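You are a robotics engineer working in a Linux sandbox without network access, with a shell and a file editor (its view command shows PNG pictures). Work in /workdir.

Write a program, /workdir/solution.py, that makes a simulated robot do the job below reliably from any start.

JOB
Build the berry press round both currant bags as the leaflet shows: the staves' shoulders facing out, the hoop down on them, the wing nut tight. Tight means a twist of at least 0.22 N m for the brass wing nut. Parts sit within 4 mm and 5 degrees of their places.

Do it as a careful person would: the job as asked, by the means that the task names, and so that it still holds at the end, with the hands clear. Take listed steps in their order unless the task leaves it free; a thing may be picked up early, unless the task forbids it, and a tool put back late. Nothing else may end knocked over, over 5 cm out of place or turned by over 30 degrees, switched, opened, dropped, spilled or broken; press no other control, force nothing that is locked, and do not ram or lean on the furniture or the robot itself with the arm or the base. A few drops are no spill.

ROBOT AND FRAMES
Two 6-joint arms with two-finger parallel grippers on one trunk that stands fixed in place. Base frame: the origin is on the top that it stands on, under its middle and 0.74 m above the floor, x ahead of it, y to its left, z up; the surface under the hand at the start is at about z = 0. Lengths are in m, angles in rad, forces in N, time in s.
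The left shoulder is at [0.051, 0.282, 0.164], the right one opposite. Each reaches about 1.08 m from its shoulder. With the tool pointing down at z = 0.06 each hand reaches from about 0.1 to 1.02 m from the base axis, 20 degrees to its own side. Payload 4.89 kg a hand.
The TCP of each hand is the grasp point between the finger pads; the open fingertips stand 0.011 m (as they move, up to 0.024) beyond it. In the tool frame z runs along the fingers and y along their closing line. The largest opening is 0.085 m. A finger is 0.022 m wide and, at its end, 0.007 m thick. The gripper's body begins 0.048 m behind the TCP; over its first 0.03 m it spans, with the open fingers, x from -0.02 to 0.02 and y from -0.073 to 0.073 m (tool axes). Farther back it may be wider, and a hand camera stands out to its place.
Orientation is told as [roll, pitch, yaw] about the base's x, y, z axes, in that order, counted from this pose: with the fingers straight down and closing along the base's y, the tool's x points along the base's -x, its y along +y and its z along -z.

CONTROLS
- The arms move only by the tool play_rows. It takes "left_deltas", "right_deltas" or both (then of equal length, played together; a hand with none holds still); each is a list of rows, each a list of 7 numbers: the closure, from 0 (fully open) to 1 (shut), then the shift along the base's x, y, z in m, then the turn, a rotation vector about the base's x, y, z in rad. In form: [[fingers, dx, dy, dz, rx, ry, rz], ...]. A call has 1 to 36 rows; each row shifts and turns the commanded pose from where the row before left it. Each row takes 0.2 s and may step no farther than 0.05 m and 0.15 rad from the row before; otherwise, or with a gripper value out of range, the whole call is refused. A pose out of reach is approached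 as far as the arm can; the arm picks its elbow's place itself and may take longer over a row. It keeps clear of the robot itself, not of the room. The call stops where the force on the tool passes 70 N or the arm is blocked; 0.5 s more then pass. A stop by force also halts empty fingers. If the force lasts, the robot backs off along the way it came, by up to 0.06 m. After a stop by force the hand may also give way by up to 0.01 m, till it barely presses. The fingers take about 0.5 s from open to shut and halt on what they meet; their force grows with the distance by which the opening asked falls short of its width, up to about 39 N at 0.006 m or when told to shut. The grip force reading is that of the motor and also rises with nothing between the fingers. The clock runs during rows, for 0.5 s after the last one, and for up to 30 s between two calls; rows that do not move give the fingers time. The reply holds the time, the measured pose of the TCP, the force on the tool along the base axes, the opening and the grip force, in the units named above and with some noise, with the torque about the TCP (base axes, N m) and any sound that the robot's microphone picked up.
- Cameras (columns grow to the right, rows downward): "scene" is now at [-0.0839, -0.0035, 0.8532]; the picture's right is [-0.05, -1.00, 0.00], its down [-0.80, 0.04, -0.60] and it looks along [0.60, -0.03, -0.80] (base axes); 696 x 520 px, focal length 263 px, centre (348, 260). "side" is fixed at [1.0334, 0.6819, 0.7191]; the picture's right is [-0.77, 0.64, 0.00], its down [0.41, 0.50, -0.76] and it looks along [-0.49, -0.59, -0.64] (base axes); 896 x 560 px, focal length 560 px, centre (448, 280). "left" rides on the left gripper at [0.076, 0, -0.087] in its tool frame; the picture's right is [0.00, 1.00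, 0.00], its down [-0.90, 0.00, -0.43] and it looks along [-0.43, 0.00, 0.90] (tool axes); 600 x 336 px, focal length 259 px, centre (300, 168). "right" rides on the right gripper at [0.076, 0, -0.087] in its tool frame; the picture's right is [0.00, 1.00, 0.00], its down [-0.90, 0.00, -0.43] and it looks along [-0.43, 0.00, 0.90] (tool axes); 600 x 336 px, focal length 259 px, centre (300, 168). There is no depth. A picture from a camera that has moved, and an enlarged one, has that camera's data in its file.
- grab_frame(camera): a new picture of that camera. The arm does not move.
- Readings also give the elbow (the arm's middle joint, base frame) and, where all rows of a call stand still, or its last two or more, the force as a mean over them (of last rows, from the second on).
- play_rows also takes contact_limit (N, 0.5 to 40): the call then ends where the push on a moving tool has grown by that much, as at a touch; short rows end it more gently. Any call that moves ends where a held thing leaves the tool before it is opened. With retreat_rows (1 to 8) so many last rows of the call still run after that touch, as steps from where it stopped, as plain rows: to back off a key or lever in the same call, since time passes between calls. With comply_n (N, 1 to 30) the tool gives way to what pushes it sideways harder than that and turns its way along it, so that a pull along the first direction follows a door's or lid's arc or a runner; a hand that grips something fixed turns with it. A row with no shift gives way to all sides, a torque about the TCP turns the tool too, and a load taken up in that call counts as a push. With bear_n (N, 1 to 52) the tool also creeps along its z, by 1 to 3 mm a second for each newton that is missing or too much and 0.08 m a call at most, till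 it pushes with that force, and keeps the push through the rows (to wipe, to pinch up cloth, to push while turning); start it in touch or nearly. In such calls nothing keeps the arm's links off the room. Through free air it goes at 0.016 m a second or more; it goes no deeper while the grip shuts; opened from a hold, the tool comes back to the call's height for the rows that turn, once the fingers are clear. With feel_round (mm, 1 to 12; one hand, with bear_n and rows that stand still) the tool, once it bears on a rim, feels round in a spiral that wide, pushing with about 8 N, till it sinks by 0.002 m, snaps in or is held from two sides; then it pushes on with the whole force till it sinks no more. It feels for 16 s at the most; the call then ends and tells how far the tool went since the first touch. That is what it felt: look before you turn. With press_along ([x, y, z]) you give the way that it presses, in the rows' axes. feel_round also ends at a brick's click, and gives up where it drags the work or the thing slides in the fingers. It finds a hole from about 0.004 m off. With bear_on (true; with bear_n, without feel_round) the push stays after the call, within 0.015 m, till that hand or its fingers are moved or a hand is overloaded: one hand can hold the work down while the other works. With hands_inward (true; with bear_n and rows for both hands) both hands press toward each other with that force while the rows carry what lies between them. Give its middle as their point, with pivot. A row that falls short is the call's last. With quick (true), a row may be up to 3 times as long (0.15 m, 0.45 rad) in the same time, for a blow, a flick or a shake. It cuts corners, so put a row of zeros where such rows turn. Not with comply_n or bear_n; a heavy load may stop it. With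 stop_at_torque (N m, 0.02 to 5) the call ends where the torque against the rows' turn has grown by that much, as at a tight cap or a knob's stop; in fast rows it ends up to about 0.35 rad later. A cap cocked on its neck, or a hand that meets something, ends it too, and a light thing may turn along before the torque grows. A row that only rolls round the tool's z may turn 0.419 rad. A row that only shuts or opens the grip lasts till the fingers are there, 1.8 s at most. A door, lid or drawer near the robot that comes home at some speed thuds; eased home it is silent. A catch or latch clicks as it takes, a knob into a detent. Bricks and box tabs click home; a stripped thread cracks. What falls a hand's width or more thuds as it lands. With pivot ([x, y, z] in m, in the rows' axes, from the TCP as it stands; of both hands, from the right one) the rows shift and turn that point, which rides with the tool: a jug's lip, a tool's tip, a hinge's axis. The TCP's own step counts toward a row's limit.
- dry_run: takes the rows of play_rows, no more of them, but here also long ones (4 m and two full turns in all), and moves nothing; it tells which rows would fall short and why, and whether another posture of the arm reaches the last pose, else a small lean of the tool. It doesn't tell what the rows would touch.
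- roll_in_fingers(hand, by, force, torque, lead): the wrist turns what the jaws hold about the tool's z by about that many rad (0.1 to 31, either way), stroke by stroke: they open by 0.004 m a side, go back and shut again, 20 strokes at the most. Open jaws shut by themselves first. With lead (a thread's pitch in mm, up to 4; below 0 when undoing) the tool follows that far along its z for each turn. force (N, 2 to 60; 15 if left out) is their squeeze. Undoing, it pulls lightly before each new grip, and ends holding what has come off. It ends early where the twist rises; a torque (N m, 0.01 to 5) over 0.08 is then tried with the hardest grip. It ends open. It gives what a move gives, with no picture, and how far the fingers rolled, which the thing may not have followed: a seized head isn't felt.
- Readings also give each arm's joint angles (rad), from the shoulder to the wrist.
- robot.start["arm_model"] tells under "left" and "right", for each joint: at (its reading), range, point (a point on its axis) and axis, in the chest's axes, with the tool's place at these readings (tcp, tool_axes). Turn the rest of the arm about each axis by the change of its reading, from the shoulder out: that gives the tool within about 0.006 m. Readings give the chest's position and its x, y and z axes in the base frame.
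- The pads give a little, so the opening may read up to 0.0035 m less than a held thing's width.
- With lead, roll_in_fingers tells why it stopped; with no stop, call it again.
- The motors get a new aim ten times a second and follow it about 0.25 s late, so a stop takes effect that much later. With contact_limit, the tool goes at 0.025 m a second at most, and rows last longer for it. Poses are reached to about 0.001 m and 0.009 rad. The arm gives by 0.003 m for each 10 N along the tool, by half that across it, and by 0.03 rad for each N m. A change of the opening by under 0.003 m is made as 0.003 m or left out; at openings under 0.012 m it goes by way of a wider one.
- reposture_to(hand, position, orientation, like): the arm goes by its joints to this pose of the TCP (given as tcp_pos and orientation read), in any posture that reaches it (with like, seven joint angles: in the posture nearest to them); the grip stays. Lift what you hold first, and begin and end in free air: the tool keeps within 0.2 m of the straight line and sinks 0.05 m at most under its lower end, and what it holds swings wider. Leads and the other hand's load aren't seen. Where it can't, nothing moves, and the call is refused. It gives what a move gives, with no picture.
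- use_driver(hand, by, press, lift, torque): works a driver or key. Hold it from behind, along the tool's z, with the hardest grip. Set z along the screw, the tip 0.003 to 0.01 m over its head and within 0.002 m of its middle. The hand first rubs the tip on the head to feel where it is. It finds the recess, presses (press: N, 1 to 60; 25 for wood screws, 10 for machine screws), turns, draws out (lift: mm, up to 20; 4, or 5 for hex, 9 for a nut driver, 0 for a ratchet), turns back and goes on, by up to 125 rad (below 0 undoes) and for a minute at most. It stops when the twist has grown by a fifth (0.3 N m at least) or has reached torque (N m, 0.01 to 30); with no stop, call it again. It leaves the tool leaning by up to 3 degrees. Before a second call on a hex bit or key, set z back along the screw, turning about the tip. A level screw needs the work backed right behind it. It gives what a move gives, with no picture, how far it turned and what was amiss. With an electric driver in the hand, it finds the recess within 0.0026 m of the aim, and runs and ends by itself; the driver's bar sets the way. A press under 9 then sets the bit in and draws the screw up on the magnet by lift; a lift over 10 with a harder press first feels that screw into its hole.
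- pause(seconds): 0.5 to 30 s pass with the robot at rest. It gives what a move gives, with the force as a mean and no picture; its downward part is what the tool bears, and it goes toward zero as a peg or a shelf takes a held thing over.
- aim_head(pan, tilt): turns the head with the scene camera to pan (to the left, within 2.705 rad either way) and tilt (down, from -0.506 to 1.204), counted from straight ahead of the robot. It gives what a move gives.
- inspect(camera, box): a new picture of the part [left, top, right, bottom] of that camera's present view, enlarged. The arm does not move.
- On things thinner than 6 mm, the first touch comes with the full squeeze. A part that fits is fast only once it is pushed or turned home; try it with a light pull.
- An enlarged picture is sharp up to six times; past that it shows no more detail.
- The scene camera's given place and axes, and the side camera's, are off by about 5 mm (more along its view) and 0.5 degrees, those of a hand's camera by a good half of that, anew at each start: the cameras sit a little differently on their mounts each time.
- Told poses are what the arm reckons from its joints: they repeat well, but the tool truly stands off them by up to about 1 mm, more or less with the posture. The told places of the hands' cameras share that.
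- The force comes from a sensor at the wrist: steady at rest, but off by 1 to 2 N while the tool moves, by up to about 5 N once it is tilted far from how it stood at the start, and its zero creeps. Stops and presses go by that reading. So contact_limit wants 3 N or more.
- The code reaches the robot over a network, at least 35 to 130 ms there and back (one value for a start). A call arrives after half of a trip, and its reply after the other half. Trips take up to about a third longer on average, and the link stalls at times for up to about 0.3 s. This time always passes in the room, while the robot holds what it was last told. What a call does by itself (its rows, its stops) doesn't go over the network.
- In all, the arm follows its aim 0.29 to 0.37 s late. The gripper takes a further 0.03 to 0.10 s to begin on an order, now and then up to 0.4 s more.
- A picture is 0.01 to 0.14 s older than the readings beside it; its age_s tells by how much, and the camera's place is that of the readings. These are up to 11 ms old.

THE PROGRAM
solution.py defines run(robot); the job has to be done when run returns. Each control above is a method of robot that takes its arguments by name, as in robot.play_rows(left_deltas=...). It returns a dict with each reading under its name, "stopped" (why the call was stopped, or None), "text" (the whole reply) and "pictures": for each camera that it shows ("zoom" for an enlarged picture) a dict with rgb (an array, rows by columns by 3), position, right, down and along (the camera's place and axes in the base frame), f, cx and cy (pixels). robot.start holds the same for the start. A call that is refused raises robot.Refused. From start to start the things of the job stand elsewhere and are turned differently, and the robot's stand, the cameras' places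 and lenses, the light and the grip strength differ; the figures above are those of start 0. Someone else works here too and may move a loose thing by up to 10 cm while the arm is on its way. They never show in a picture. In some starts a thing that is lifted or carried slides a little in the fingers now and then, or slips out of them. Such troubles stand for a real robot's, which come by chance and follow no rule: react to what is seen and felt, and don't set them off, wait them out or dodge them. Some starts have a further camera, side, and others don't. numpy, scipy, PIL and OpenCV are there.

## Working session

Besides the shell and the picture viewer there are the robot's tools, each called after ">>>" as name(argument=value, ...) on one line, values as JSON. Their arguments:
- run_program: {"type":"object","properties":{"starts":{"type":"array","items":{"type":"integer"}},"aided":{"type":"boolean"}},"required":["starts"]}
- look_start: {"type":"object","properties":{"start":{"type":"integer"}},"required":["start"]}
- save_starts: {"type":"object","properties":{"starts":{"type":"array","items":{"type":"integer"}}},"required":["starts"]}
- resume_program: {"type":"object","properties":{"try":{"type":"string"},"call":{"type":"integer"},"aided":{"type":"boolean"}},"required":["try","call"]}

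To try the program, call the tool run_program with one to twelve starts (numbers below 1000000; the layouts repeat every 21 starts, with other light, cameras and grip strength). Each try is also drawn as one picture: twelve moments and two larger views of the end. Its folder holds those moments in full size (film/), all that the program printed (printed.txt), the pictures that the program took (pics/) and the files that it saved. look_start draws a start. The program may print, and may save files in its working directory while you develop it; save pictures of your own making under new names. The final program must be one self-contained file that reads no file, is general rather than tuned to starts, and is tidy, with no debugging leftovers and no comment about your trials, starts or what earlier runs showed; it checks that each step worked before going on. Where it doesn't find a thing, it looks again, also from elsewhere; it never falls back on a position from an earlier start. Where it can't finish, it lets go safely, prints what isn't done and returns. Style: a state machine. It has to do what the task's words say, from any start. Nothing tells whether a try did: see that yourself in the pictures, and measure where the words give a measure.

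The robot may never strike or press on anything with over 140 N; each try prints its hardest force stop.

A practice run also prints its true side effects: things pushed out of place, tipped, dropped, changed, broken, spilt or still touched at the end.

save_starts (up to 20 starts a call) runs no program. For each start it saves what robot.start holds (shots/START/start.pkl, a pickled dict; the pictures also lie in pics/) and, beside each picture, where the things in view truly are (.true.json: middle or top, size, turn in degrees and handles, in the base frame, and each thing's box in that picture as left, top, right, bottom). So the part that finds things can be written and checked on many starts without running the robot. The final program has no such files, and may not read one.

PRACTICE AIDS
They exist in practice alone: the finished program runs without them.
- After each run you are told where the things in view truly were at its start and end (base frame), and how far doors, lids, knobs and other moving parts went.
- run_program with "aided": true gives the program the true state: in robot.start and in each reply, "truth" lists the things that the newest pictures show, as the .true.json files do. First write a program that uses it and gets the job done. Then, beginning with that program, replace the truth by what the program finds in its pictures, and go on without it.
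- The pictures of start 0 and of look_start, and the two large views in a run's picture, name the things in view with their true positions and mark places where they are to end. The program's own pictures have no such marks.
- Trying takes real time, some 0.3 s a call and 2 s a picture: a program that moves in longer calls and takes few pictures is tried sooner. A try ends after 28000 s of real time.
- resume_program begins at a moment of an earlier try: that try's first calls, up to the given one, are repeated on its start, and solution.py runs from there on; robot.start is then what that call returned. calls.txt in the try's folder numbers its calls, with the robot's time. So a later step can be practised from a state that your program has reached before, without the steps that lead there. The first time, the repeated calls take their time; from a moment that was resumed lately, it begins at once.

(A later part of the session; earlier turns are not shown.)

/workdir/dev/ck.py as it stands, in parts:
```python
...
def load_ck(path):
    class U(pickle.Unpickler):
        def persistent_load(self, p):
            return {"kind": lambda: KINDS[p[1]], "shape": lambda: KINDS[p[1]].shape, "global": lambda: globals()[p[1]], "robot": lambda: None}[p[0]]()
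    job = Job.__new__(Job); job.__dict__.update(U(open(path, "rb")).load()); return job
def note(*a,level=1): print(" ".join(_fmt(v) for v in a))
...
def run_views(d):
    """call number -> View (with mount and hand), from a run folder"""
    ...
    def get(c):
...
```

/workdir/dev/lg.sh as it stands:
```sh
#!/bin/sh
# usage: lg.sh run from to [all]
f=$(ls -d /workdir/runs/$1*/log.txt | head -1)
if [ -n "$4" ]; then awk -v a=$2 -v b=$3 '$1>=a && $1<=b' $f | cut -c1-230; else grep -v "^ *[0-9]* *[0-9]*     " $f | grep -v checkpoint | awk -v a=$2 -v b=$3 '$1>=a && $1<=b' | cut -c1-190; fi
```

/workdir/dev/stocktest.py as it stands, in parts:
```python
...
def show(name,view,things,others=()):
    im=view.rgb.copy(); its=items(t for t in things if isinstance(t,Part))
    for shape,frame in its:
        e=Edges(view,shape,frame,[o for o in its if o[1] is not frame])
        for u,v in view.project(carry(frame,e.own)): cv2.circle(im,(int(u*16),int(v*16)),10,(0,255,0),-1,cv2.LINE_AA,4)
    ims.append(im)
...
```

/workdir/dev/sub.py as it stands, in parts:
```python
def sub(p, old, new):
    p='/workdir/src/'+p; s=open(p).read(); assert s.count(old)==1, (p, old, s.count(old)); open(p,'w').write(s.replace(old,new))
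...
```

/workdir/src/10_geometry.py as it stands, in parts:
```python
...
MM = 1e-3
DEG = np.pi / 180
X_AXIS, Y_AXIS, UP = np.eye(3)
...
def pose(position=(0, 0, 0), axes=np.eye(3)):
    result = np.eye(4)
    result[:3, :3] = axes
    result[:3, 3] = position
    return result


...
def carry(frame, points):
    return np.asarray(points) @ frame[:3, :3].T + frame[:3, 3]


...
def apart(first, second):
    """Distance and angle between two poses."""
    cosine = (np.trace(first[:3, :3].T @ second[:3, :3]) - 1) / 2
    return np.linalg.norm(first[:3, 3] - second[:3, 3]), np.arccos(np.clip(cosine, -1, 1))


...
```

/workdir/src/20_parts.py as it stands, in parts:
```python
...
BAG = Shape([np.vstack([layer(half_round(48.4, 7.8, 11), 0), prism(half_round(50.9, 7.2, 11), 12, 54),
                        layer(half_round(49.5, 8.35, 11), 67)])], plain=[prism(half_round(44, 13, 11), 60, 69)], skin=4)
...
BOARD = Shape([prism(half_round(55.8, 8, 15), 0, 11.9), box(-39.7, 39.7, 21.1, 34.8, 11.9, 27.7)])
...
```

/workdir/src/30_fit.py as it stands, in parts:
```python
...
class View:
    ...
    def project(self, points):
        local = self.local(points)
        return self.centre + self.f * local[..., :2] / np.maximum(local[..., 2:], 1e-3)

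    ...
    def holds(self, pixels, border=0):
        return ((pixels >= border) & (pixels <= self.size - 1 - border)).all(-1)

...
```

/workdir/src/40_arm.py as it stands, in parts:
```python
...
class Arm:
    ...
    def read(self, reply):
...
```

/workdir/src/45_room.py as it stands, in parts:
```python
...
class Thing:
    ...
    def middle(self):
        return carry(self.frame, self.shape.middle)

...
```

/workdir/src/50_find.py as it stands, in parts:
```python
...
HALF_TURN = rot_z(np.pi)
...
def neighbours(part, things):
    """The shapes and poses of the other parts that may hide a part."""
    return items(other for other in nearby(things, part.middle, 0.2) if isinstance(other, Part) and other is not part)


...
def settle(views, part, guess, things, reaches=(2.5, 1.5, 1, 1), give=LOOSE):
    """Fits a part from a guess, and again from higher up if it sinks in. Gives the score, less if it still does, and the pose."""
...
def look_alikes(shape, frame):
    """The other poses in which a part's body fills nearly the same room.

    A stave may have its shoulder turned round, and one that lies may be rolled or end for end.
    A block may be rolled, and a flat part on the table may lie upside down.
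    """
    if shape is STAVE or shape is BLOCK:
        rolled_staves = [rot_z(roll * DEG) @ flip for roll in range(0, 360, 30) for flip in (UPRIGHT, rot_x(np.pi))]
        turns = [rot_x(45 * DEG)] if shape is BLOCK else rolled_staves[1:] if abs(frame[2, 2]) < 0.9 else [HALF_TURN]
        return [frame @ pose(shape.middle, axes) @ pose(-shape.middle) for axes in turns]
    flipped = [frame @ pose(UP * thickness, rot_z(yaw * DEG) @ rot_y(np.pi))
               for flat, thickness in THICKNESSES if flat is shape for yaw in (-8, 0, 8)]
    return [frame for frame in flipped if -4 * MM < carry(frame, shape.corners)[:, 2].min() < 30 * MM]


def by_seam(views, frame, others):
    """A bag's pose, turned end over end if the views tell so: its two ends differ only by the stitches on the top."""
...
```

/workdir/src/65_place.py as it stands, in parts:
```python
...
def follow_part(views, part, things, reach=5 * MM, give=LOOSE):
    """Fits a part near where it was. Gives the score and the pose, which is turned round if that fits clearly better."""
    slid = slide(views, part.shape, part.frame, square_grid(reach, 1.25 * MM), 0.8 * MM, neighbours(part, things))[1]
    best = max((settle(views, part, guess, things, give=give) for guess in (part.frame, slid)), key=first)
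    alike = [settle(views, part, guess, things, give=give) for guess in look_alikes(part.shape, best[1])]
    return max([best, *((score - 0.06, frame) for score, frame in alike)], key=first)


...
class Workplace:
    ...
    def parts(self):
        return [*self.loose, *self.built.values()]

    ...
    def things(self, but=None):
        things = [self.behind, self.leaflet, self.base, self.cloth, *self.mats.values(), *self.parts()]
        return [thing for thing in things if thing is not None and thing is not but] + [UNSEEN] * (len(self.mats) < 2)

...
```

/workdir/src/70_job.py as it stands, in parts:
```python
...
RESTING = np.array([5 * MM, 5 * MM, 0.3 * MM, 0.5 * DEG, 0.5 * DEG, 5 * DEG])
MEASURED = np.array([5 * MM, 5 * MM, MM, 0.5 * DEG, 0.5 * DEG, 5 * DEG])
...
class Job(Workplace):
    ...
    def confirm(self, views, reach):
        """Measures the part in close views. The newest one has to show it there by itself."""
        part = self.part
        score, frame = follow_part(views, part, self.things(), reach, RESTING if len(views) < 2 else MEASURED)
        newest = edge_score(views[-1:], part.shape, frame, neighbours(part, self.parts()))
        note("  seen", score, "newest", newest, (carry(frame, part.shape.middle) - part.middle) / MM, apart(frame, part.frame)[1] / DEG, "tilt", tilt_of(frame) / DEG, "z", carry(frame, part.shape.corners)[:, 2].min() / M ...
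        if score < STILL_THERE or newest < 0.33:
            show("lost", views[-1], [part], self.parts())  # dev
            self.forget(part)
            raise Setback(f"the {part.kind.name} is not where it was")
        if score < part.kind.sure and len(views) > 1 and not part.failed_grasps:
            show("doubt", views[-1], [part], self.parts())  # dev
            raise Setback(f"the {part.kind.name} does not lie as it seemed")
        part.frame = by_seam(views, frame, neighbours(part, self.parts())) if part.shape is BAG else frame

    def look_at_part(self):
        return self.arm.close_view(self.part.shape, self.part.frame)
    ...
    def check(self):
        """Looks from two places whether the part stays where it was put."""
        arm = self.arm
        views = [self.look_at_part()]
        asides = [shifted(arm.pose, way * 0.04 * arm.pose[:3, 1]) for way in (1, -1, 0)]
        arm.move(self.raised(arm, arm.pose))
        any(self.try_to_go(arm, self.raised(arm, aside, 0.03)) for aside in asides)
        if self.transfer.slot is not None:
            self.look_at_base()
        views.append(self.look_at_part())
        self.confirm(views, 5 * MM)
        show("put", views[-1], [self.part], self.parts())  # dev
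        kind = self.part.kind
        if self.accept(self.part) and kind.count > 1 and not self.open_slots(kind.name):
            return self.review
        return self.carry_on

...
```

View /tmp/a.png

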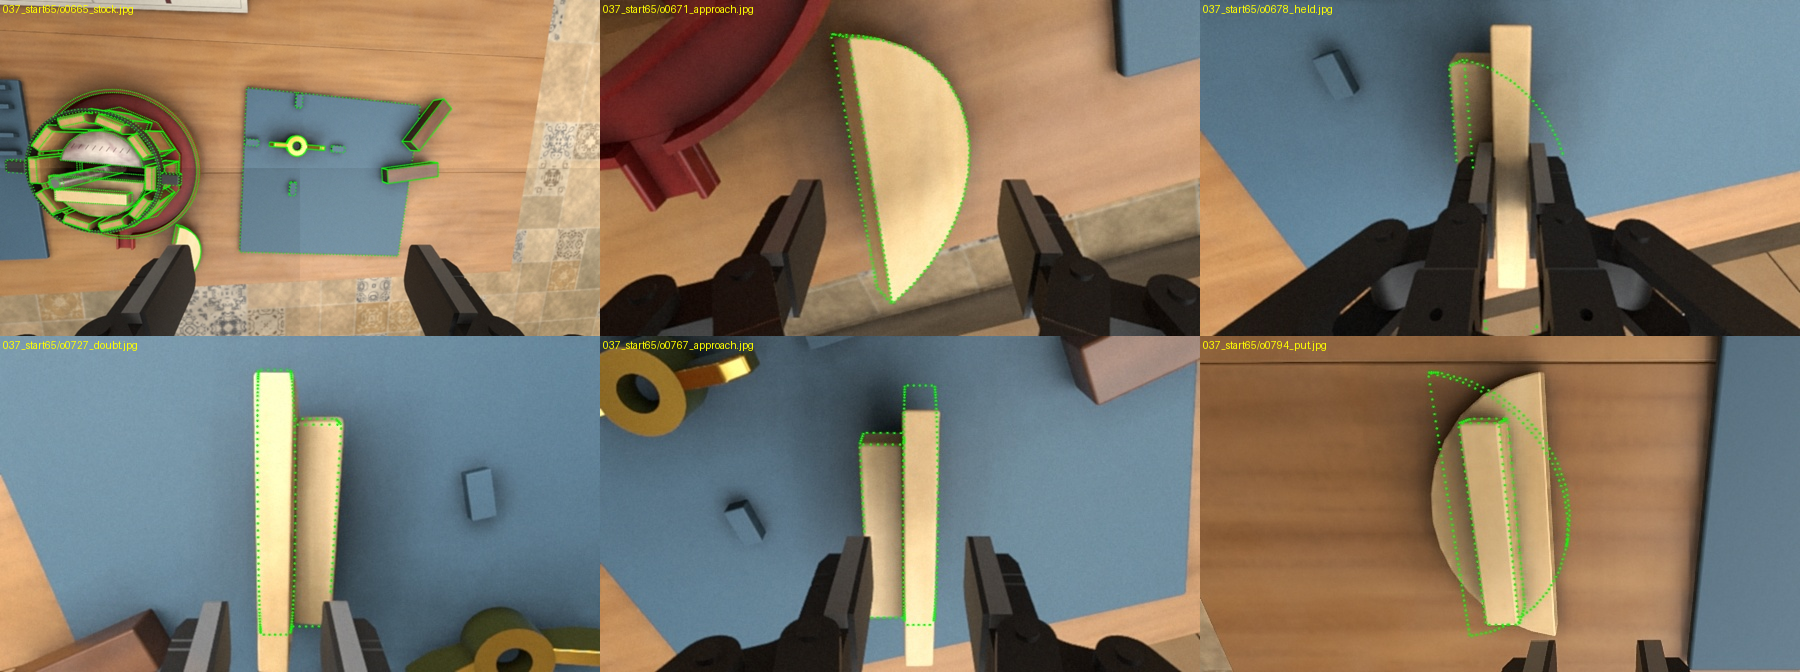

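```bash
cd /workdir && cat > /tmp/p.py <<'EOF'
exec(open('/workdir/dev/sub.py').read())
sub('50_find.py', '''    A block may be rolled, and a flat part on the table may lie upside down.
''', '''    A block may be rolled, a board turned round about its batten, and a flat part on the table may lie upside down.
''')
sub('50_find.py', '''    return [frame for frame in flipped if -4 * MM < carry(frame, shape.corners)[:, 2].min() < 30 * MM]
''', '''    about_batten = [frame @ pose(56 * MM * Y_AXIS, HALF_TURN)] * (shape is BOARD)
    return about_batten + [frame for frame in flipped if -4 * MM < carry(frame, shape.corners)[:, 2].min() < 30 * MM]
''')
sub('70_job.py', '''        """Measures the part in close views. The newest one has to show it there by itself."""''',
 '''        """Measures the part in close views, of which the newest has to show it by itself. Tells whether it fits beyond doubt."""''')
sub('70_job.py', '''        part.frame = by_seam(views, frame, neighbours(part, self.parts())) if part.shape is BAG else frame
''', '''        part.frame = by_seam(views, frame, neighbours(part, self.parts())) if part.shape is BAG else frame
        return score >= part.kind.sure
''')
sub('70_job.py', '''        self.confirm(views, 5 * MM)
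        show("put", views[-1], [self.part], self.parts())  # dev
        kind = self.part.kind
''', '''        sure, kind = self.confirm(views, 5 * MM), self.part.kind
        show("put", views[-1], [self.part], self.parts())  # dev
        if not sure and self.transfer.slot is None:
            return self.make_room
''')
EOF
cat dev/sub.py; python /tmp/p.py && ./build.sh && cat > /tmp/t.py <<'EOF'
exec(open('/workdir/dev/ck.py').read())
d='/workdir/runs/037_start65'; get=run_views(d)
def before(c):
    ck=[b for b in sorted(glob.glob(d+'/ck*.pkl')) if int(os.path.basename(b)[2:6])<c]
    return load_ck(ck[-1])
for cs,ckc in (((724,),722),((724,727),722),((764,),762),((764,767),762),((797,),795),((797,800),795),((608,),606),((608,611),606),((1200,1203),1198),((1220,),1221)):
    j=before(ckc); vs=[get(c) for c in cs]
    for p in j.parts():
        if p.shape is BOARD and vs[-1].holds(vs[-1].project(p.middle[None])).all():
            s,f=follow_part(vs,p,j.things(),5*MM,RESTING if len(vs)<2 else MEASURED)
            alt=[settle(vs,p,g,j.things(),give=MEASURED)[0] for g in look_alikes(BOARD,f)]
            note(cs,p.middle,'score',s,'turned',apart(f,p.frame)[1]/DEG,'alts',np.array(alt),'low',carry(f,BOARD.corners)[:,2].min()/MM)
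EOF
python /tmp/t.py; python dev/stocktest.py 037_start65 715 755
```

```text
def sub(p, old, new):
    p='/workdir/src/'+p; s=open(p).read(); assert s.count(old)==1, (p, old, s.count(old)); open(p,'w').write(s.replace(old,new))
def cut(p, a, b, new):
    p='/workdir/src/'+p; s=open(p).read(); assert s.count(a)==1, (p,a,s.count(a)); i=s.index(a); j=s.index(b,i); open(p,'w').write(s[:i]+new+s[j:])
2460 solution.py
(724,) [0.549 0.358 0.041] score 0.625 turned 180.0 alts [0.514 0.524 0.54 0.513] low 10.4
(724, 727) [0.549 0.358 0.041] score 0.619 turned 179.6 alts [0.471 0.516 0.601 0.473] low 8.88
(764,) [0.549 0.357 0.041] score 0.807 turned 180.0 alts [0.428 0.418 0.47 0.462] low 9.27
(764, 767) [0.549 0.357 0.041] score 0.852 turned 179.9 alts [0.57 0.401 0.569 0.444] low 8.77
(797,) [0.569 -0.476 0.013] score 0.768 turned 179.9 alts [0.468] low -0.847
(797, 800) [0.569 -0.476 0.013] score 0.833 turned 179.9 alts [0.511] low -0.472
(608,) [0.623 0.506 0.02] score 0.859 turned 0.575 alts [0.444] low 0.414
(608, 611) [0.623 0.506 0.02] score 0.902 turned 0.409 alts [0.452] low -0.59
(1200, 1203) [0.569 -0.49 0.014] score 0.885 turned 0.42 alts [0.481] low -0.0931
(1220,) [0.529 0.03 0.114] score 0.908 turned 0.256 alts [0.541] low 99.5
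      search board False 0.632 0.425 0.409
      search board False 0.579 0.425 0.409
      search board False 0.386 0.199 0.196
      search board False 0.313 0.387 0.407
      search board False 0.292 0.199 0.196
      search board False 0.173 0.0505 0
      search board False 0.159 0.0549 0
      search board True 0.632 0.486 0.747
  reconsider nut 0.601 0.602 0.125
stock left missing {}
715 left 5 t 13.5
   new board [0.55 0.357 0.033] x [-0.9 0.3 -0.1] z [-0.3 -0.9 -0] low 9
  reconsider nut 0.619 0.619 0.168
stock left missing {}
755 left 5 t 6.8
   new board [0.55 0.357 0.032] x [-0.9 0.3 -0.1] z [-0.3 -0.9 -0] low 8.71
```

>>> run_program(starts=[77,78,79,80,81,82,84])

```text
start 77: the program ran to its end; ended at 1456 s after 750 calls; force stops 0; side effects: none; picture: runs/038_start77/film.png
truly, at the start (base frame, m): red press base middle [0.509, -0.003, 0.099], turned 91.0 degrees; oak press stave middle [0.567, -0.532, 0.009], turned 66.0 degrees; oak press stave middle [0.313, -0.429, 0.009], turned -34.0 degrees; oak press stave middle [0.352, -0.319, 0.048], turned -130.0 degrees; oak press stave middle [0.355, -0.182, 0.048], turned -149.0 degrees; oak press stave middle [0.402, -0.193, 0.056], turned -180.0 degrees; oak press stave middle [0.505, -0.464, 0.048], turned 92.0 degrees; oak press stave middle [0.547, -0.288, 0.056], turned -172.0 degrees; oak press stave middle [0.467, -0.305, 0.056], turned 0.0 degrees; oak press stave middle [0.467, -0.249, 0.056], turned 0.0 degrees; oak press stave middle [0.467, -0.193, 0.056], turned 0.0 degrees; muslin currant bag middle [0.579, -0.181, 0.043], turned 147.0 degrees; half-round press board middle [0.636, 0.467, 0.02], turned -65.0 degrees; dark press block middle [0.515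, 0.439, 0.02], turned -175.0 degrees; muslin currant bag middle [0.55, -0.375, 0.043], turned -90.0 degrees; half-round press board middle [0.648, 0.216, 0.022], turned -69.0 degrees
truly, at the end (base frame, m): red press base middle [0.509, -0.003, 0.099], turned 91.0 degrees; oak press stave middle [0.46, -0.059, 0.078], turned -125.0 degrees; oak press stave middle [0.5, -0.07, 0.078], turned -89.0 degrees; oak press stave middle [0.435, -0.026, 0.078], turned -161.0 degrees; oak press stave middle [0.459, 0.05, 0.078], turned 127.0 degrees; oak press stave middle [0.537, 0.051, 0.078], turned 56.0 degrees; oak press stave middle [0.539, -0.057, 0.078], turned -53.0 degrees; oak press stave middle [0.435, 0.016, 0.078], turned 163.0 degrees; oak press stave middle [0.563, -0.023, 0.078], turned -17.0 degrees; oak press stave middle [0.562, 0.018, 0.078], turned 19.0 degrees; oak press stave middle [0.498, 0.063, 0.078], turned 91.0 degrees; muslin currant bag middle [0.529, -0.002, 0.065], turned -88.0 degrees; half-round press board middle [0.531, -0.004, 0.114], turned -89.0 degrees; dark press block middle [0.5, -0.029, 0.14], turned 91.0 degrees; muslin currant bag middle [0.469, -0.005, 0.065], turned 90.0 degrees; half-round press board middle [0.466, -0.004, 0.114], turned 91.0 degrees
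!! Setback the block is not where it was
  final hoop 0 0.672 0.791 0.479
  final board 0 0.706 0.755 0.549
  final board 1 0.731 0.687 0.467
  final block 0 0.697 0.913 0.803
  final block 1 0.692 0.342 0.977
  final plate 0 0.748 0.627 0.934
The press is built and its nut is tight.

start 78: the program ran to its end; ended at 1269 s after 642 calls; force stops 0; side effects: none; picture: runs/038_start78/film.png
truly, at the start (base frame, m): red press base middle [0.459, -0.006, 0.099], turned 92.0 degrees; oak press stave middle [0.41, -0.426, 0.056], turned -180.0 degrees; oak press stave middle [0.527, -0.265, 0.056], turned -110.0 degrees; oak press stave middle [0.345, -0.275, 0.048], turned 42.0 degrees; oak press stave middle [0.409, -0.258, 0.056], turned -180.0 degrees; oak press stave middle [0.344, -0.173, 0.048], turned -29.0 degrees; oak press stave middle [0.505, -0.445, 0.056], turned 147.0 degrees; oak press stave middle [0.474, -0.369, 0.056], turned 0.0 degrees; oak press stave middle [0.474, -0.313, 0.056], turned 0.0 degrees; oak press stave middle [0.474, -0.257, 0.056], turned 0.0 degrees; oak press stave middle [0.474, -0.201, 0.056], turned 0.0 degrees; muslin currant bag middle [0.601, -0.196, 0.043], turned -95.0 degrees; half-round press board middle [0.567, 0.464, 0.019], turned 2.0 degrees; dark press block middle [0.374, 0.42, 0.019], turned -76.0 degrees; muslin currant bag middle [0.609, -0.453, 0.043], turned 165.0 degrees; half-round press board middle [0.667, 0.253, 0.019], turned -90.0 degrees
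truly, at the end (base frame, m): red press base middle [0.459, -0.006, 0.099], turned 92.0 degrees; oak press stave middle [0.452, -0.073, 0.078], turned -88.0 degrees; oak press stave middle [0.385, 0.013, 0.078], turned 165.0 degrees; oak press stave middle [0.514, -0.024, 0.078], turned -16.0 degrees; oak press stave middle [0.512, 0.017, 0.078], turned 21.0 degrees; oak press stave middle [0.487, 0.05, 0.078], turned 56.0 degrees; oak press stave middle [0.412, -0.061, 0.078], turned -124.0 degrees; oak press stave middle [0.491, -0.058, 0.078], turned -52.0 degrees; oak press stave middle [0.386, -0.029, 0.078], turned -160.0 degrees; oak press stave middle [0.408, 0.047, 0.078], turned 128.0 degrees; oak press stave middle [0.447, 0.061, 0.078], turned 92.0 degrees; muslin currant bag middle [0.48, -0.005, 0.065], turned -87.0 degrees; half-round press board middle [0.482, -0.005, 0.114], turned -88.0 degrees; dark press block middle [0.449, 0.019, 0.14], turned 92.0 degrees; muslin currant bag middle [0.42, -0.008, 0.065], turned 92.0 degrees; half-round press board middle [0.417, -0.007, 0.114], turned 92.0 degrees
  final hoop 0 0.711 1.05 0.375
  final board 0 0.718 0.74 0.227
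  final board 1 0.637 0.965 0.249
  final block 0 0.678 0.459 0.819
  final block 1 0.718 0.694 0.62
  final plate 0 0.785 0.35 0.503
The press is built and its nut is tight.

start 79: the program ran to its end; ended at 1400 s after 758 calls; force stops 0; side effects: none; picture: runs/038_start79/film.png
truly, at the start (base frame, m): red press base middle [0.471, -0.017, 0.099], turned 97.0 degrees; oak press stave middle [0.612, -0.323, 0.056], turned 47.0 degrees; oak press stave middle [0.513, -0.465, 0.048], turned -100.0 degrees; oak press stave middle [0.343, -0.257, 0.048], turned -116.0 degrees; oak press stave middle [0.402, -0.249, 0.056], turned -180.0 degrees; oak press stave middle [0.343, -0.305, 0.048], turned 164.0 degrees; oak press stave middle [0.608, -0.424, 0.056], turned -97.0 degrees; oak press stave middle [0.636, -0.278, 0.056], turned 178.0 degrees; oak press stave middle [0.467, -0.305, 0.056], turned 0.0 degrees; oak press stave middle [0.467, -0.249, 0.056], turned 0.0 degrees; oak press stave middle [0.467, -0.193, 0.056], turned 0.0 degrees; muslin currant bag middle [0.546, -0.235, 0.043], turned 90.0 degrees; half-round press board middle [0.577, 0.428, 0.022], turned 159.0 degrees; dark press block middle [0.393, 0.451, 0.019], turned 65.0 degrees; muslin currant bag middle [0.55, -0.375, 0.043], turned -90.0 degrees; half-round press board middle [0.646, 0.26, 0.02], turned -73.0 degrees
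truly, at the end (base frame, m): red press base middle [0.471, -0.017, 0.099], turned 97.0 degrees; oak press stave middle [0.4, -0.046, 0.078], turned -155.0 degrees; oak press stave middle [0.428, -0.076, 0.078], turned -120.0 degrees; oak press stave middle [0.522, 0.01, 0.078], turned 25.0 degrees; oak press stave middle [0.415, 0.032, 0.078], turned 133.0 degrees; oak press stave middle [0.526, -0.031, 0.078], turned -11.0 degrees; oak press stave middle [0.506, -0.068, 0.078], turned -48.0 degrees; oak press stave middle [0.395, -0.005, 0.078], turned 168.0 degrees; oak press stave middle [0.469, -0.085, 0.078], turned -83.0 degrees; oak press stave middle [0.494, 0.04, 0.078], turned 61.0 degrees; oak press stave middle [0.453, 0.049, 0.078], turned 97.0 degrees; muslin currant bag middle [0.491, -0.015, 0.065], turned -83.0 degrees; half-round press board middle [0.429, -0.021, 0.114], turned 96.0 degrees; dark press block middle [0.459, 0.007, 0.14], turned -83.0 degrees; muslin currant bag middle [0.43, -0.022, 0.065], turned 96.0 degrees; half-round press board middle [0.493, -0.014, 0.114], turned -84.0 degrees
!! Setback the right arm did not arrive: stopped in row 16 (right hand): the held thing left the tool; the commanded pose is now the measured one
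!! Setback the left arm did not arrive: stopped in row 11 (left hand): the held thing left the tool; the commanded pose is now the measured one
  final hoop 0 0.638 1.02 0.443
  final board 0 0.678 0.762 0.402
  final board 1 0.657 0.949 0.378
  final block 0 0.718 1.27 0.879
  final block 1 0.724 0.786 0.663
  final plate 0 0.735 0.913 0.636
The press is built and its nut is tight.

start 80: the program ran to its end; ended at 1771 s after 959 calls; force stops 0; side effects: none; picture: runs/038_start80/film.png
truly, at the start (base frame, m): red press base middle [0.472, 0.1, 0.099], turned 90.0 degrees; oak press stave middle [0.305, -0.348, 0.009], turned 71.0 degrees; oak press stave middle [0.643, -0.045, 0.048], turned 100.0 degrees; oak press stave middle [0.347, -0.195, 0.048], turned -166.0 degrees; oak press stave middle [0.402, -0.149, 0.056], turned -180.0 degrees; oak press stave middle [0.402, -0.093, 0.056], turned -180.0 degrees; oak press stave middle [0.543, -0.241, 0.056], turned -53.0 degrees; oak press stave middle [0.577, -0.011, 0.009], turned -89.0 degrees; oak press stave middle [0.344, -0.072, 0.048], turned -139.0 degrees; oak press stave middle [0.467, -0.149, 0.056], turned 0.0 degrees; oak press stave middle [0.467, -0.093, 0.056], turned 0.0 degrees; muslin currant bag middle [0.557, -0.157, 0.043], turned 109.0 degrees; half-round press board middle [0.647, 0.545, 0.022], turned -118.0 degrees; dark press block middle [0.498, 0.539, 0.02], turned 157.0 degrees; muslin currant bag middle [0.564, -0.322, 0.043], turned -151.0 degrees; half-round press board middle [0.609, 0.333, 0.022], turned -90.0 degrees
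truly, at the end (base frame, m): red press base middle [0.472, 0.1, 0.099], turned 90.0 degrees; oak press stave middle [0.462, 0.033, 0.078], turned -90.0 degrees; oak press stave middle [0.423, 0.154, 0.078], turned 126.0 degrees; oak press stave middle [0.398, 0.079, 0.078], turned -162.0 degrees; oak press stave middle [0.526, 0.121, 0.078], turned 18.0 degrees; oak press stave middle [0.462, 0.167, 0.078], turned 90.0 degrees; oak press stave middle [0.526, 0.079, 0.078], turned -19.0 degrees; oak press stave middle [0.501, 0.046, 0.078], turned -54.0 degrees; oak press stave middle [0.502, 0.154, 0.078], turned 54.0 degrees; oak press stave middle [0.398, 0.12, 0.078], turned 162.0 degrees; oak press stave middle [0.423, 0.046, 0.078], turned -126.0 degrees; muslin currant bag middle [0.431, 0.1, 0.065], turned 89.0 degrees; half-round press board middle [0.431, 0.099, 0.114], turned 90.0 degrees; dark press block middle [0.462, 0.124, 0.14], turned -90.0 degrees; muslin currant bag middle [0.492, 0.098, 0.065], turned -90.0 degrees; half-round press board middle [0.495, 0.1, 0.114], turned -90.0 degrees
!! Setback the stave did not come up
!! Setback the right arm did not arrive: stopped in row 5 (right hand): the held thing left the tool; the commanded pose is now the measured one
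!! Setback the right arm did not arrive: stopped in row 10 (right hand): the held thing left the tool; the commanded pose is now the measured one
!! Setback the right arm did not arrive: stopped in row 20 (right hand): the held thing left the tool; the commanded pose is now the measured one
  final hoop 0 0.698 1.06 0.39
  final board 0 0.715 0.868 0.45
  final board 1 0.681 1 0.662
  final block 0 0.667 0.607 0.17
  final block 1 0.754 0.839 0.687
  final plate 0 0.737 0.735 0.17
The press is built and its nut is tight.

start 81: the program ran to its end; ended at 1269 s after 664 calls; force stops 0; side effects: none; picture: runs/038_start81/film.png
truly, at the start (base frame, m): red press base middle [0.451, -0.069, 0.099], turned 84.0 degrees; oak press stave middle [0.503, -0.465, 0.056], turned -165.0 degrees; oak press stave middle [0.309, -0.454, 0.015], turned 93.0 degrees; oak press stave middle [0.402, -0.355, 0.056], turned -180.0 degrees; oak press stave middle [0.402, -0.299, 0.056], turned -180.0 degrees; oak press stave middle [0.365, -0.243, 0.048], turned 170.0 degrees; oak press stave middle [0.623, -0.491, 0.056], turned -77.0 degrees; oak press stave middle [0.622, -0.433, 0.056], turned 96.0 degrees; oak press stave middle [0.346, -0.314, 0.048], turned 93.0 degrees; oak press stave middle [0.467, -0.299, 0.056], turned 0.0 degrees; oak press stave middle [0.467, -0.243, 0.056], turned 0.0 degrees; muslin currant bag middle [0.659, -0.246, 0.041], turned -166.0 degrees; half-round press board middle [0.652, 0.404, 0.019], turned -47.0 degrees; dark press block middle [0.511, 0.399, 0.02], turned -93.0 degrees; muslin currant bag middle [0.55, -0.295, 0.043], turned 77.0 degrees; half-round press board middle [0.619, 0.168, 0.022], turned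 -97.0 degrees
truly, at the end (base frame, m): red press base middle [0.451, -0.069, 0.099], turned 84.0 degrees; oak press stave middle [0.396, -0.117, 0.078], turned -132.0 degrees; oak press stave middle [0.434, -0.134, 0.078], turned -96.0 degrees; oak press stave middle [0.376, -0.081, 0.078], turned -168.0 degrees; oak press stave middle [0.506, -0.054, 0.078], turned 12.0 degrees; oak press stave middle [0.408, -0.009, 0.078], turned 120.0 degrees; oak press stave middle [0.502, -0.095, 0.078], turned -25.0 degrees; oak press stave middle [0.475, -0.125, 0.078], turned -60.0 degrees; oak press stave middle [0.486, -0.018, 0.078], turned 48.0 degrees; oak press stave middle [0.38, -0.041, 0.078], turned 156.0 degrees; oak press stave middle [0.448, -0.001, 0.078], turned 84.0 degrees; muslin currant bag middle [0.472, -0.071, 0.065], turned -96.0 degrees; half-round press board middle [0.409, -0.064, 0.114], turned 85.0 degrees; dark press block middle [0.444, -0.043, 0.14], turned -95.0 degrees; muslin currant bag middle [0.411, -0.065, 0.065], turned 83.0 degrees; half-round press board middle [0.473, -0.072, 0.114], turned -96.0 degrees
  final hoop 0 0.587 1.08 0.815
  final board 0 0.628 0.91 0.926
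  final board 1 0.621 1.7 0.227
  final block 0 0.57 1.25 0.388
  final block 1 0.691 1.08 1.41
  final plate 0 0.72 0.42 0.734
The press is built and its nut is tight.

start 82: the program ran to its end; ended at 1676 s after 848 calls; force stops 0; side effects: none; picture: runs/038_start82/film.png
truly, at the start (base frame, m): red press base middle [0.452, 0.036, 0.099], turned 90.0 degrees; oak press stave middle [0.624, -0.328, 0.056], turned -60.0 degrees; oak press stave middle [0.402, -0.311, 0.056], turned 180.0 degrees; oak press stave middle [0.402, -0.255, 0.056], turned -180.0 degrees; oak press stave middle [0.402, -0.199, 0.056], turned -180.0 degrees; oak press stave middle [0.36, -0.223, 0.048], turned -12.0 degrees; oak press stave middle [0.473, -0.45, 0.015], turned -22.0 degrees; oak press stave middle [0.31, -0.347, 0.009], turned 28.0 degrees; oak press stave middle [0.467, -0.255, 0.056], turned 0.0 degrees; oak press stave middle [0.434, -0.146, 0.056], turned 5.0 degrees; oak press stave middle [0.348, -0.121, 0.048], turned 166.0 degrees; muslin currant bag middle [0.527, -0.155, 0.043], turned 70.0 degrees; half-round press board middle [0.608, 0.471, 0.022], turned 179.0 degrees; dark press block middle [0.397, 0.508, 0.02], turned 1.0 degrees; muslin currant bag middle [0.55, -0.325, 0.043], turned -90.0 degrees; half-round press board middle [0.659, 0.259, 0.02], turned -152.0 degrees
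truly, at the end (base frame, m): red press base middle [0.452, 0.036, 0.099], turned 90.0 degrees; oak press stave middle [0.506, 0.016, 0.078], turned -17.0 degrees; oak press stave middle [0.378, 0.015, 0.078], turned -161.0 degrees; oak press stave middle [0.506, 0.057, 0.078], turned 19.0 degrees; oak press stave middle [0.402, 0.09, 0.078], turned 127.0 degrees; oak press stave middle [0.481, 0.09, 0.078], turned 54.0 degrees; oak press stave middle [0.482, -0.018, 0.078], turned -54.0 degrees; oak press stave middle [0.442, -0.03, 0.078], turned -90.0 degrees; oak press stave middle [0.378, 0.056, 0.078], turned 163.0 degrees; oak press stave middle [0.442, 0.103, 0.078], turned 91.0 degrees; oak press stave middle [0.403, -0.018, 0.078], turned -125.0 degrees; muslin currant bag middle [0.472, 0.034, 0.065], turned -88.0 degrees; half-round press board middle [0.474, 0.036, 0.114], turned -89.0 degrees; dark press block middle [0.441, 0.061, 0.14], turned 90.0 degrees; muslin currant bag middle [0.411, 0.035, 0.065], turned 90.0 degrees; half-round press board middle [0.409, 0.036, 0.114], turned 90.0 degrees
!! Setback the stave did not come up
!! Setback the stave did not come up
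  final hoop 0 0.679 0.749 0.518
  final board 0 0.714 1.35 0.245
  final board 1 0.743 1.02 0.581
  final block 0 0.704 1.44 0.2
  final block 1 0.75 1.06 0.652
  final plate 0 0.757 0.59 0.705
The press is built and its nut is tight.

start 84: the program ran to its end; ended at 1344 s after 689 calls; force stops 0; side effects: none; picture: runs/038_start84/film.png
truly, at the start (base frame, m): red press base middle [0.479, -0.011, 0.099], turned 94.0 degrees; oak press stave middle [0.419, -0.435, 0.056], turned -178.0 degrees; oak press stave middle [0.362, -0.423, 0.048], turned 153.0 degrees; oak press stave middle [0.416, -0.323, 0.056], turned -178.0 degrees; oak press stave middle [0.343, -0.256, 0.048], turned -91.0 degrees; oak press stave middle [0.346, -0.325, 0.048], turned 76.0 degrees; oak press stave middle [0.544, -0.44, 0.056], turned 60.0 degrees; oak press stave middle [0.53, -0.375, 0.056], turned -77.0 degrees; oak press stave middle [0.481, -0.321, 0.056], turned 2.0 degrees; oak press stave middle [0.345, -0.206, 0.048], turned 128.0 degrees; oak press stave middle [0.477, -0.209, 0.056], turned 2.0 degrees; muslin currant bag middle [0.558, -0.249, 0.043], turned 92.0 degrees; half-round press board middle [0.653, 0.365, 0.021], turned 74.0 degrees; dark press block middle [0.657, 0.462, 0.012], turned 81.0 degrees; muslin currant bag middle [0.637, -0.433, 0.043], turned -100.0 degrees; half-round press board middle [0.609, 0.233, 0.022], turned -90.0 degrees
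truly, at the end (base frame, m): red press base middle [0.479, -0.011, 0.099], turned 94.0 degrees; oak press stave middle [0.513, -0.063, 0.078], turned -50.0 degrees; oak press stave middle [0.434, -0.069, 0.078], turned -122.0 degrees; oak press stave middle [0.404, 0.004, 0.078], turned 166.0 degrees; oak press stave middle [0.531, 0.013, 0.078], turned 22.0 degrees; oak press stave middle [0.407, -0.037, 0.078], turned -158.0 degrees; oak press stave middle [0.474, -0.079, 0.078], turned -86.0 degrees; oak press stave middle [0.534, -0.028, 0.078], turned -14.0 degrees; oak press stave middle [0.426, 0.039, 0.078], turned 130.0 degrees; oak press stave middle [0.505, 0.045, 0.078], turned 58.0 degrees; oak press stave middle [0.465, 0.055, 0.078], turned 95.0 degrees; muslin currant bag middle [0.499, -0.008, 0.065], turned -84.0 degrees; half-round press board middle [0.437, -0.014, 0.114], turned 94.0 degrees; dark press block middle [0.468, 0.013, 0.14], turned 94.0 degrees; muslin currant bag middle [0.439, -0.015, 0.065], turned 93.0 degrees; half-round press board middle [0.501, -0.01, 0.114], turned -86.0 degrees
!! Setback the fingers did not close on the board
  final hoop 0 0.653 0.655 0.525
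  final board 0 0.684 0.187 0.445
  final board 1 0.676 0.558 0.278
  final block 0 0.677 0.747 0.316
  final block 1 0.717 0.691 0.972
  final plate 0 0.758 0.862 1.29
The press is built and its nut is tight.
```

```bash
cd /workdir; for s in 80 82 84; do echo "--- $s"; grep -n '!!' runs/038_start$s/log.txt | cut -c1-120; done; for s in 80 82; do for c in $(grep '!!.*did not come up' runs/038_start$s/log.txt | awk '{print $1}'); do echo "=== $s $c"; dev/lg.sh 038_start$s $((c-9)) $((c+1)) all; done; done
```

```text
--- 80
155: 158   257 !! Setback the stave did not come up
476: 433   618 !! Setback the right arm did not arrive: stopped in row 5 (right hand): the held thing left the tool; the
519: 479   667 !! Setback the right arm did not arrive: stopped in row 10 (right hand): the held thing left the tool; th
587: 547   758 !! Setback the right arm did not arrive: stopped in row 20 (right hand): the held thing left the tool; th
--- 82
181: 181   300 !! Setback the stave did not come up
500: 455   683 !! Setback the stave did not come up
--- 84
470: 422   654 !! Setback the fingers did not close on the board
=== 80 158
 149   247     right 3 {} at [464.0 36.6 303.7] roll 0.888 F [0.6 0.5 0.1] T [-0.09 0.12 0.02] w 27.6 None
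 150   250     right 28 {} at [514.2 -86.3 210.9] roll -2.12 F [0.1 0.6 0.5] T [-0.05 0.02 0.01] w 27.6 None
 151   251   seen 0.8 newest 0.8 [-0.668 -0.244 0.014] 0.0849 tilt 0.0729 z 7.94
 152   252     right 6 {} at [463.7 -86.7 150.9] roll -2.17 F [0.5 0.5 1.6] T [0.02 0.07 -0.04] w 27.6 None
 153   252     right 4 {'contact_limit': 8} at [464.5 -86.6 141.4] roll -2.16 F [0.1 1 0.6] T [-0.11 0.03 0.03] w 27.6 None
 154   253   seen 0.855 newest 0.868 [0.242 0.449 0.7] 0.236 tilt 0.0377 z 8.65
 155   254     right 4 {} at [463.7 -86.5 141.6] roll -2.17 F [0.6 1.1 0.2] T [-0.12 0.08 0] w 27.6 None
 156   255     right 8 {'contact_limit': 6} at [463.6 -86 112.3] roll -2.17 F [0.5 0.7 0.2] T [-0.09 0.08 -0.02] w 27.6 None
 157   256     right 3 {} at [463.6 -85.9 112.4] roll -2.17 F [0.2 0.8 0.8] T [-0.07 0.04 0] w 12 None
 157   256   gripped 0 27 [0.2 0.8 0.8]
 158   257     right 5 {'contact_limit': 20} at [463.2 -86 132.1] roll -2.17 F [0.7 0.2 0.5] T [-0.01 0.11 -0.05] w 0 stopped in row 5 (right hand): the held thing left the tool; the commanded pose is now the measured one
 158   257 !! Setback the stave did not come up
 159   258     right 3 {} at [463.2 -85.9 132.2] roll -2.18 F [0.5 0 0.5] T [0.01 0.08 -0.04] w 7.9 None
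=== 82 181
 172   290     right 3 {} at [433.4 140.1 193.5] roll -0.835 F [-1.8 -1.1 0.1] T [0.12 -0.25 0.05] w 28.1 None
 173   293     right 21 {} at [300.5 -116.6 203.1] roll 0.948 F [-0.5 0.3 -1] T [0.02 -0.05 -0.02] w 28.1 None
 174   293   seen 0.843 newest 0.843 [0.005 -0.109 0.016] 0.151 tilt 0.194 z 0.103
 175   294     right 6 {} at [348.5 -129.0 143.0] roll 1.04 F [-1 0.6 -0.7] T [-0.05 -0.14 -0.03] w 28.1 None
 176   295     right 4 {'contact_limit': 8} at [349.1 -129.0 133.9] roll 1.04 F [-0.4 -0.3 -1.3] T [0.11 -0.05 0] w 28.1 None
 177   295   seen 0.856 newest 0.841 [-0.364 -0.456 0.65] 0.232 tilt 0.173 z 0.746
 178   296     right 4 {} at [349.1 -128.9 134.0] roll 1.04 F [-0.5 -0.3 -1.1] T [0.1 -0.06 0] w 28.1 None
 179   297     right 8 {'contact_limit': 6} at [349.1 -129.8 104.2] roll 1.04 F [-0.7 0 -0.8] T [0.03 -0.09 -0.02] w 28.1 None
 180   299     right 3 {} at [349.0 -129.8 104.2] roll 1.04 F [-0.6 -0.4 -0.7] T [0.07 -0.06 -0.02] w 12.1 None
 180   299   gripped 0.1 21.6 [-0.6 -0.4 -0.7]
 181   300     right 6 {'contact_limit': 20} at [348.3 -129.5 123.7] roll 1.04 F [-0.5 0.5 -1.6] T [0.01 -0.06 -0.03] w 0 stopped in row 6 (right hand): the held thing left the tool; the commanded pose is now the measured one
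 181   300 !! Setback the stave did not come up
 182   301     right 3 {} at [348.2 -129.5 123.6] roll 1.04 F [-0.4 0.6 -1.3] T [-0.01 -0.06 -0.03] w 8.2 None
=== 82 455
 446   672     right 3 {} at [477.7 -267.6 155.1] roll 1.6 F [-2.9 0.6 -2.2] T [0.15 -0.33 -0.32] w 28.1 None
 447   674     right 17 {} at [504.5 -313.1 210.9] roll 2.77 F [0.7 0.2 -0.9] T [0.02 0.13 0.05] w 28.1 None
 448   677   seen 0.854 newest 0.854 [-0.132 -0.19 0.018] 0.345 tilt 0.142 z 7.14
 449   678     right 6 {} at [529.7 -270.3 149.7] roll 2.68 F [0.3 -0.2 -0.5] T [0.06 0.06 0.04] w 28.1 None
 450   679     right 4 {'contact_limit': 8} at [529.6 -270.1 140.4] roll 2.69 F [1.1 0.4 -0.2] T [-0.01 0.15 0.08] w 28.1 None
 451   679   seen 0.887 newest 0.867 [0.4 -0.5 0.9] 0.325 tilt 0.308 z 7.99
 452   680     right 4 {} at [530.7 -271.1 141.4] roll 2.69 F [0.9 0.2 -0.4] T [0.01 0.13 0.06] w 28.1 None
 453   681     right 8 {'contact_limit': 6} at [529.8 -271.2 111.5] roll 2.69 F [1 0.4 -0.4] T [0 0.15 0.09] w 28.1 None
 454   682     right 3 {} at [529.9 -271.2 111.5] roll 2.69 F [0.7 0.3 0.3] T [0.01 0.08 0.07] w 12.1 None
 454   682   gripped 0.1 21.9 [0.7 0.3 0.3]
 455   683     right 6 {'contact_limit': 20} at [529.6 -270.9 131.7] roll 2.69 F [0.7 -0.3 -0.9] T [0.09 0.14 0.02] w 0 stopped in row 6 (right hand): the held thing left the tool; the commanded pose is now the measured one
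 455   683 !! Setback the stave did not come up
 456   684     right 3 {} at [529.6 -270.9 131.7] roll 2.69 F [0.6 -0.2 -0.9] T [0.08 0.12 0.02] w 8.2 None
```

```bash
cd /workdir && cat src/40_arm.py
```

```text
# ---------------------------------------------------------------- the arms

DOWN = np.diag([-1.0, 1.0, -1.0])
ROLL_LIMIT, LEEWAY = 2.92, 0.06
UNKNOWN_MOUNT = np.eye(4)
PICTURE = np.array([600, 336])
BALLS = np.array([0.065, 0.068] + [0.057] * 11 + [0.055] * 8 + [0.065] * 4 + [0.06, 0.1, 0.075])
UPPER_ARM, LINKS = slice(0, 13), slice(0, -3)


def wrist_of(side, tcp, along):
    """The wrist's place from the shoulder, the axes of the arm's plane, and the line of zero roll."""
    wrist = tcp - 0.242 * along - [0.06, 0.42 * side, 0.164]
    swing = np.arctan2(wrist[..., 1], wrist[..., 0])
    swing = swing + side * np.arcsin(np.minimum(0.134 / np.linalg.norm(wrist[..., :2], axis=-1), 1))
    out = np.stack([np.cos(swing), np.sin(swing), 0 * swing], -1)
    across = np.cross(UP, out)
    return wrist, out, across, unit(np.cross(along, across))


def roll_of(side, frames):
    along, back = frames[..., :3, 2], -frames[..., :3, 0]
    zero = wrist_of(side, frames[..., :3, 3], along)[3]
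    return np.arctan2((np.cross(zero, along) * back).sum(-1), (zero * back).sum(-1))


def rolled(side, tcp, along, roll):
    zero = wrist_of(side, tcp, along)[3]
    x_axis = -np.cos(roll) * zero - np.sin(roll) * np.cross(zero, along)
    return pose(tcp, np.column_stack([x_axis, np.cross(along, x_axis), along]))


def posture(side, frames, leeway=0.0):
    """Whether the arm reaches each of the tool's poses, and the middles of the balls that fill its links.

    Plans stay a little inside the joints' ranges; `leeway` (rad) gives that back for the moves themselves.
    """
    along = frames[:, :3, 2]
    wrist, out, across, zero = wrist_of(side, frames[:, :3, 3], along)
    knuckle = wrist - 0.1 * zero
    ahead, high = (knuckle * out).sum(1), knuckle[:, 2]
    bend = np.arccos(np.clip((ahead ** 2 + high ** 2 - 0.425 ** 2 - 0.392 ** 2) / (2 * 0.425 * 0.392), -1, 1))
    lean = np.arctan2(ahead, high) - np.arctan2(0.392 * np.sin(bend), 0.425 + 0.392 * np.cos(bend))
    pitch = lean + bend - np.arctan2(-zero[:, 2], (zero * out).sum(1))
    reaches = (bend > 0.4 - leeway) & (bend < 2.757 + leeway / 4) & (np.abs(lean) < 1.5) & (ahead > 0.02)
    reaches &= (np.abs(pitch - 1.55) < 1.85 + leeway) & (np.abs((along * across).sum(1)) < 0.88 + leeway / 2)
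    reaches &= np.abs(roll_of(side, frames)) < ROLL_LIMIT + leeway
    elbow = 0.425 * (np.sin(lean)[:, None] * out + np.cos(lean)[:, None] * UP)
    offset = -side * 0.134 * across
    balls = [[0.8 * offset, 1.12 * offset], np.linspace(1.03 * offset, elbow + 1.03 * offset, 12)[1:],
             np.linspace(elbow, knuckle - offset, 8), [knuckle - offset / 2, knuckle, (knuckle + wrist) / 2, wrist],
             [wrist + 0.07 * along, wrist + 0.14 * along, wrist + 0.21 * along]]
    return reaches, np.concatenate(balls).transpose(1, 0, 2) + [0.06, 0.42 * side, 0.164]


def glide(side, start, end, speed=0.22, spin=0.65):
    """One pose a row from `start` to `end`, eased at both ends. Long turns keep the roll in range."""
    length, angle = apart(start, end)
    rolls = roll_of(side, np.array([start, end]))
    by_roll = angle > 0.5 or abs(rolls[1] - rolls[0]) > np.pi
    if by_roll:
        angle = max(angle, abs(rolls[1] - rolls[0]))
    cruise = max(length / speed, angle / spin) / 0.2
    for slower in 1.1 ** np.arange(25):
        count = int(np.ceil(cruise * slower)) + 2
        pace = np.minimum(np.minimum(np.arange(count), np.arange(count)[::-1]) + 0.8, 2.2)
        poses = []
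        for share in np.cumsum(pace) / pace.sum():
            tcp = start[:3, 3] + share * (end[:3, 3] - start[:3, 3])
            if by_roll:
                along = unit(start[:3, 2] + share * (end[:3, 2] - start[:3, 2]))
                poses.append(rolled(side, tcp, along, rolls[0] + share * (rolls[1] - rolls[0])))
            else:
                poses.append(between(start, end, share))
        if all(apart(a, b)[1] < 0.148 for a, b in zip([start, *poses], poses)):
            break
    return poses


def looking(eye, target, swing=0.0):
    """The tool's pose that sets its camera at `eye`, aimed at `target`, with the fingers toward `swing`."""
    axes = levelling(-UP, unit(np.subtract(target, eye))) @ rot_z(swing) @ rot_y(np.arctan2(-SIGHT[0], SIGHT[2])) @ DOWN
    return pose(eye - axes @ LENS, axes)


class Arm:
    """One arm with its gripper and its camera."""

    def __init__(self, robot, name):
        self.robot, self.name, self.side = robot, name, 1 if name == "left" else -1
        self.closure, self.mount, self.other = 0.0, UNKNOWN_MOUNT, None
        self.parking, self.waiting = pose([0.34, 0.56 * self.side, 0.48], DOWN), pose([0.40, 0.26 * self.side, 0.42], DOWN)
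        self.focal = robot.start["pictures"][name]["f"]
        self.read(robot.start)

    def read(self, reply):
        axes = Rotation.from_euler("xyz", reply[self.name + "_orientation"]).as_matrix() @ DOWN
        self.pose = pose(reply[self.name + "_tcp_pos"], axes)
        self.force = np.array(reply[self.name + "_force"])
        self.torque = np.array(reply[self.name + "_wrist_torque"])
        self.width = reply[self.name + "_grip_width"]
        self.squeeze = reply[self.name + "_gripper_force"]
        self.reply = reply

    def follow(self, poses, **options):
        """Plays one row for each pose. Gives the reason if the robot stopped early."""
        aim = self.pose
        for first_row in range(0, len(poses), 36):
            rows = []
            for goal in poses[first_row:first_row + 36]:
                shift = np.round(goal[:3, 3] - aim[:3, 3], 4)
                spin = np.round(turn_vector(goal[:3, :3] @ aim[:3, :3].T), 4)
                rows.append([self.closure, *shift.tolist(), *spin.tolist()])
                aim = pose(aim[:3, 3] + shift, turn(spin) @ aim[:3, :3])
            if self.play(rows, **options):
                return self.reply["stopped"]
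        return None

    def play(self, rows, **options):
        self.read(self.robot.play_rows(**{self.name + "_deltas": rows}, **options))
        note("   ", self.name, len(rows), options, "at", self.pose[:3, 3] / MM, "roll", self.roll, "F", self.force, "T", self.torque, "w", self.width / MM, self.reply["stopped"], level=2)  # dev
        return self.reply["stopped"]

    @property
    def roll(self):
        return roll_of(self.side, self.pose)

    def roll_to(self, roll, step, **options):
        """Turns the tool about its own z, by `step` a row at the most."""
        angle = self.roll - roll
        count = min(int(abs(angle) / step) + 1, 36)
        spin = np.round(self.pose[:3, 2] * np.clip(angle / count, -step, step), 4)
        return self.play([[self.closure, 0, 0, 0, *spin.tolist()]] * count, **options)

    def move(self, end, speed=0.22, **options):
        return self.follow([*glide(self.side, self.pose, end, speed), end], **options)

    def creep(self, end, step, limit):
        """Moves in short rows till it is there or touches something. Gives the reason if it stopped."""
        length, angle = apart(self.pose, end)
        count = int(max(length / step, angle / (3 * DEG))) + 1
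        return self.follow([between(self.pose, end, (k + 1) / count) for k in range(count)], contact_limit=limit)

    def set_width(self, width):
        self.closure = float(np.clip(1 - width / WIDEST, 0, 1))
        return self.follow([self.pose] * 3)

    def close_on(self, grasp):
        """Shuts the fingers and tells whether they have the part. Wide ones reach out as they shut, so they stop short if not."""
        if grasp.width > 0.035:
            self.set_width(grasp.width - grasp.play - 2 * MM)
            if not grasp.closed_at(self.width):
                return False
        self.set_width(0)
        return grasp.closed_at(self.width)

    def hand(self):
        return [(fingers(round(min(self.width, WIDEST) / MM)), self.pose)]

    def picture(self, window=None):
        """The camera's whole picture, or an enlarged window (left, top, right, bottom) of it.

        Its place is reckoned from the tool's reading, so that what it shows and where the fingers go agree.
        """
        if window is None:
            picture = self.robot.grab_frame(camera=self.name)["pictures"][self.name]
        else:
            picture = self.robot.inspect(camera=self.name, box=[int(v) for v in window])["pictures"]["zoom"]
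        return dict(picture, position=carry(self.pose, LENS))

    def view(self, window=None):
        return View(self.picture(window), self.mount, self.hand())

    def close_view(self, shape, frame):
        """A view that is enlarged round a posed shape."""
        camera = self.pose @ pose(LENS, np.column_stack([Y_AXIS, np.cross(SIGHT, Y_AXIS), SIGHT])) @ self.mount
        local = carry(inverse(camera) @ frame, shape.corners)
        pixels = np.clip(PICTURE / 2 + self.focal * local[:, :2] / np.maximum(local[:, 2:], 0.02), 0, PICTURE)
        low, high = pixels.min(0), pixels.max(0)
        size = PICTURE / 12 * np.clip(np.ceil(12 * ((high - low + 36) / PICTURE).max()), 4, 12)
        corner = np.clip(np.round((low + high - size) / 2), 0, PICTURE - size)
        return self.view(None if size[0] == PICTURE[0] else [*corner, *(corner + size)])

    def wide_view(self):
        """The part of the picture above the fingers, at more than twice the detail."""
        tiles = [[self.picture((u, v, u + 250, v + 140)) for u in (50, 300)] for v in (0, 140)]
        whole = np.vstack([np.hstack([tile["rgb"] for tile in row]) for row in tiles])
        return View(dict(tiles[0][0], rgb=whole), self.mount, self.hand())
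```

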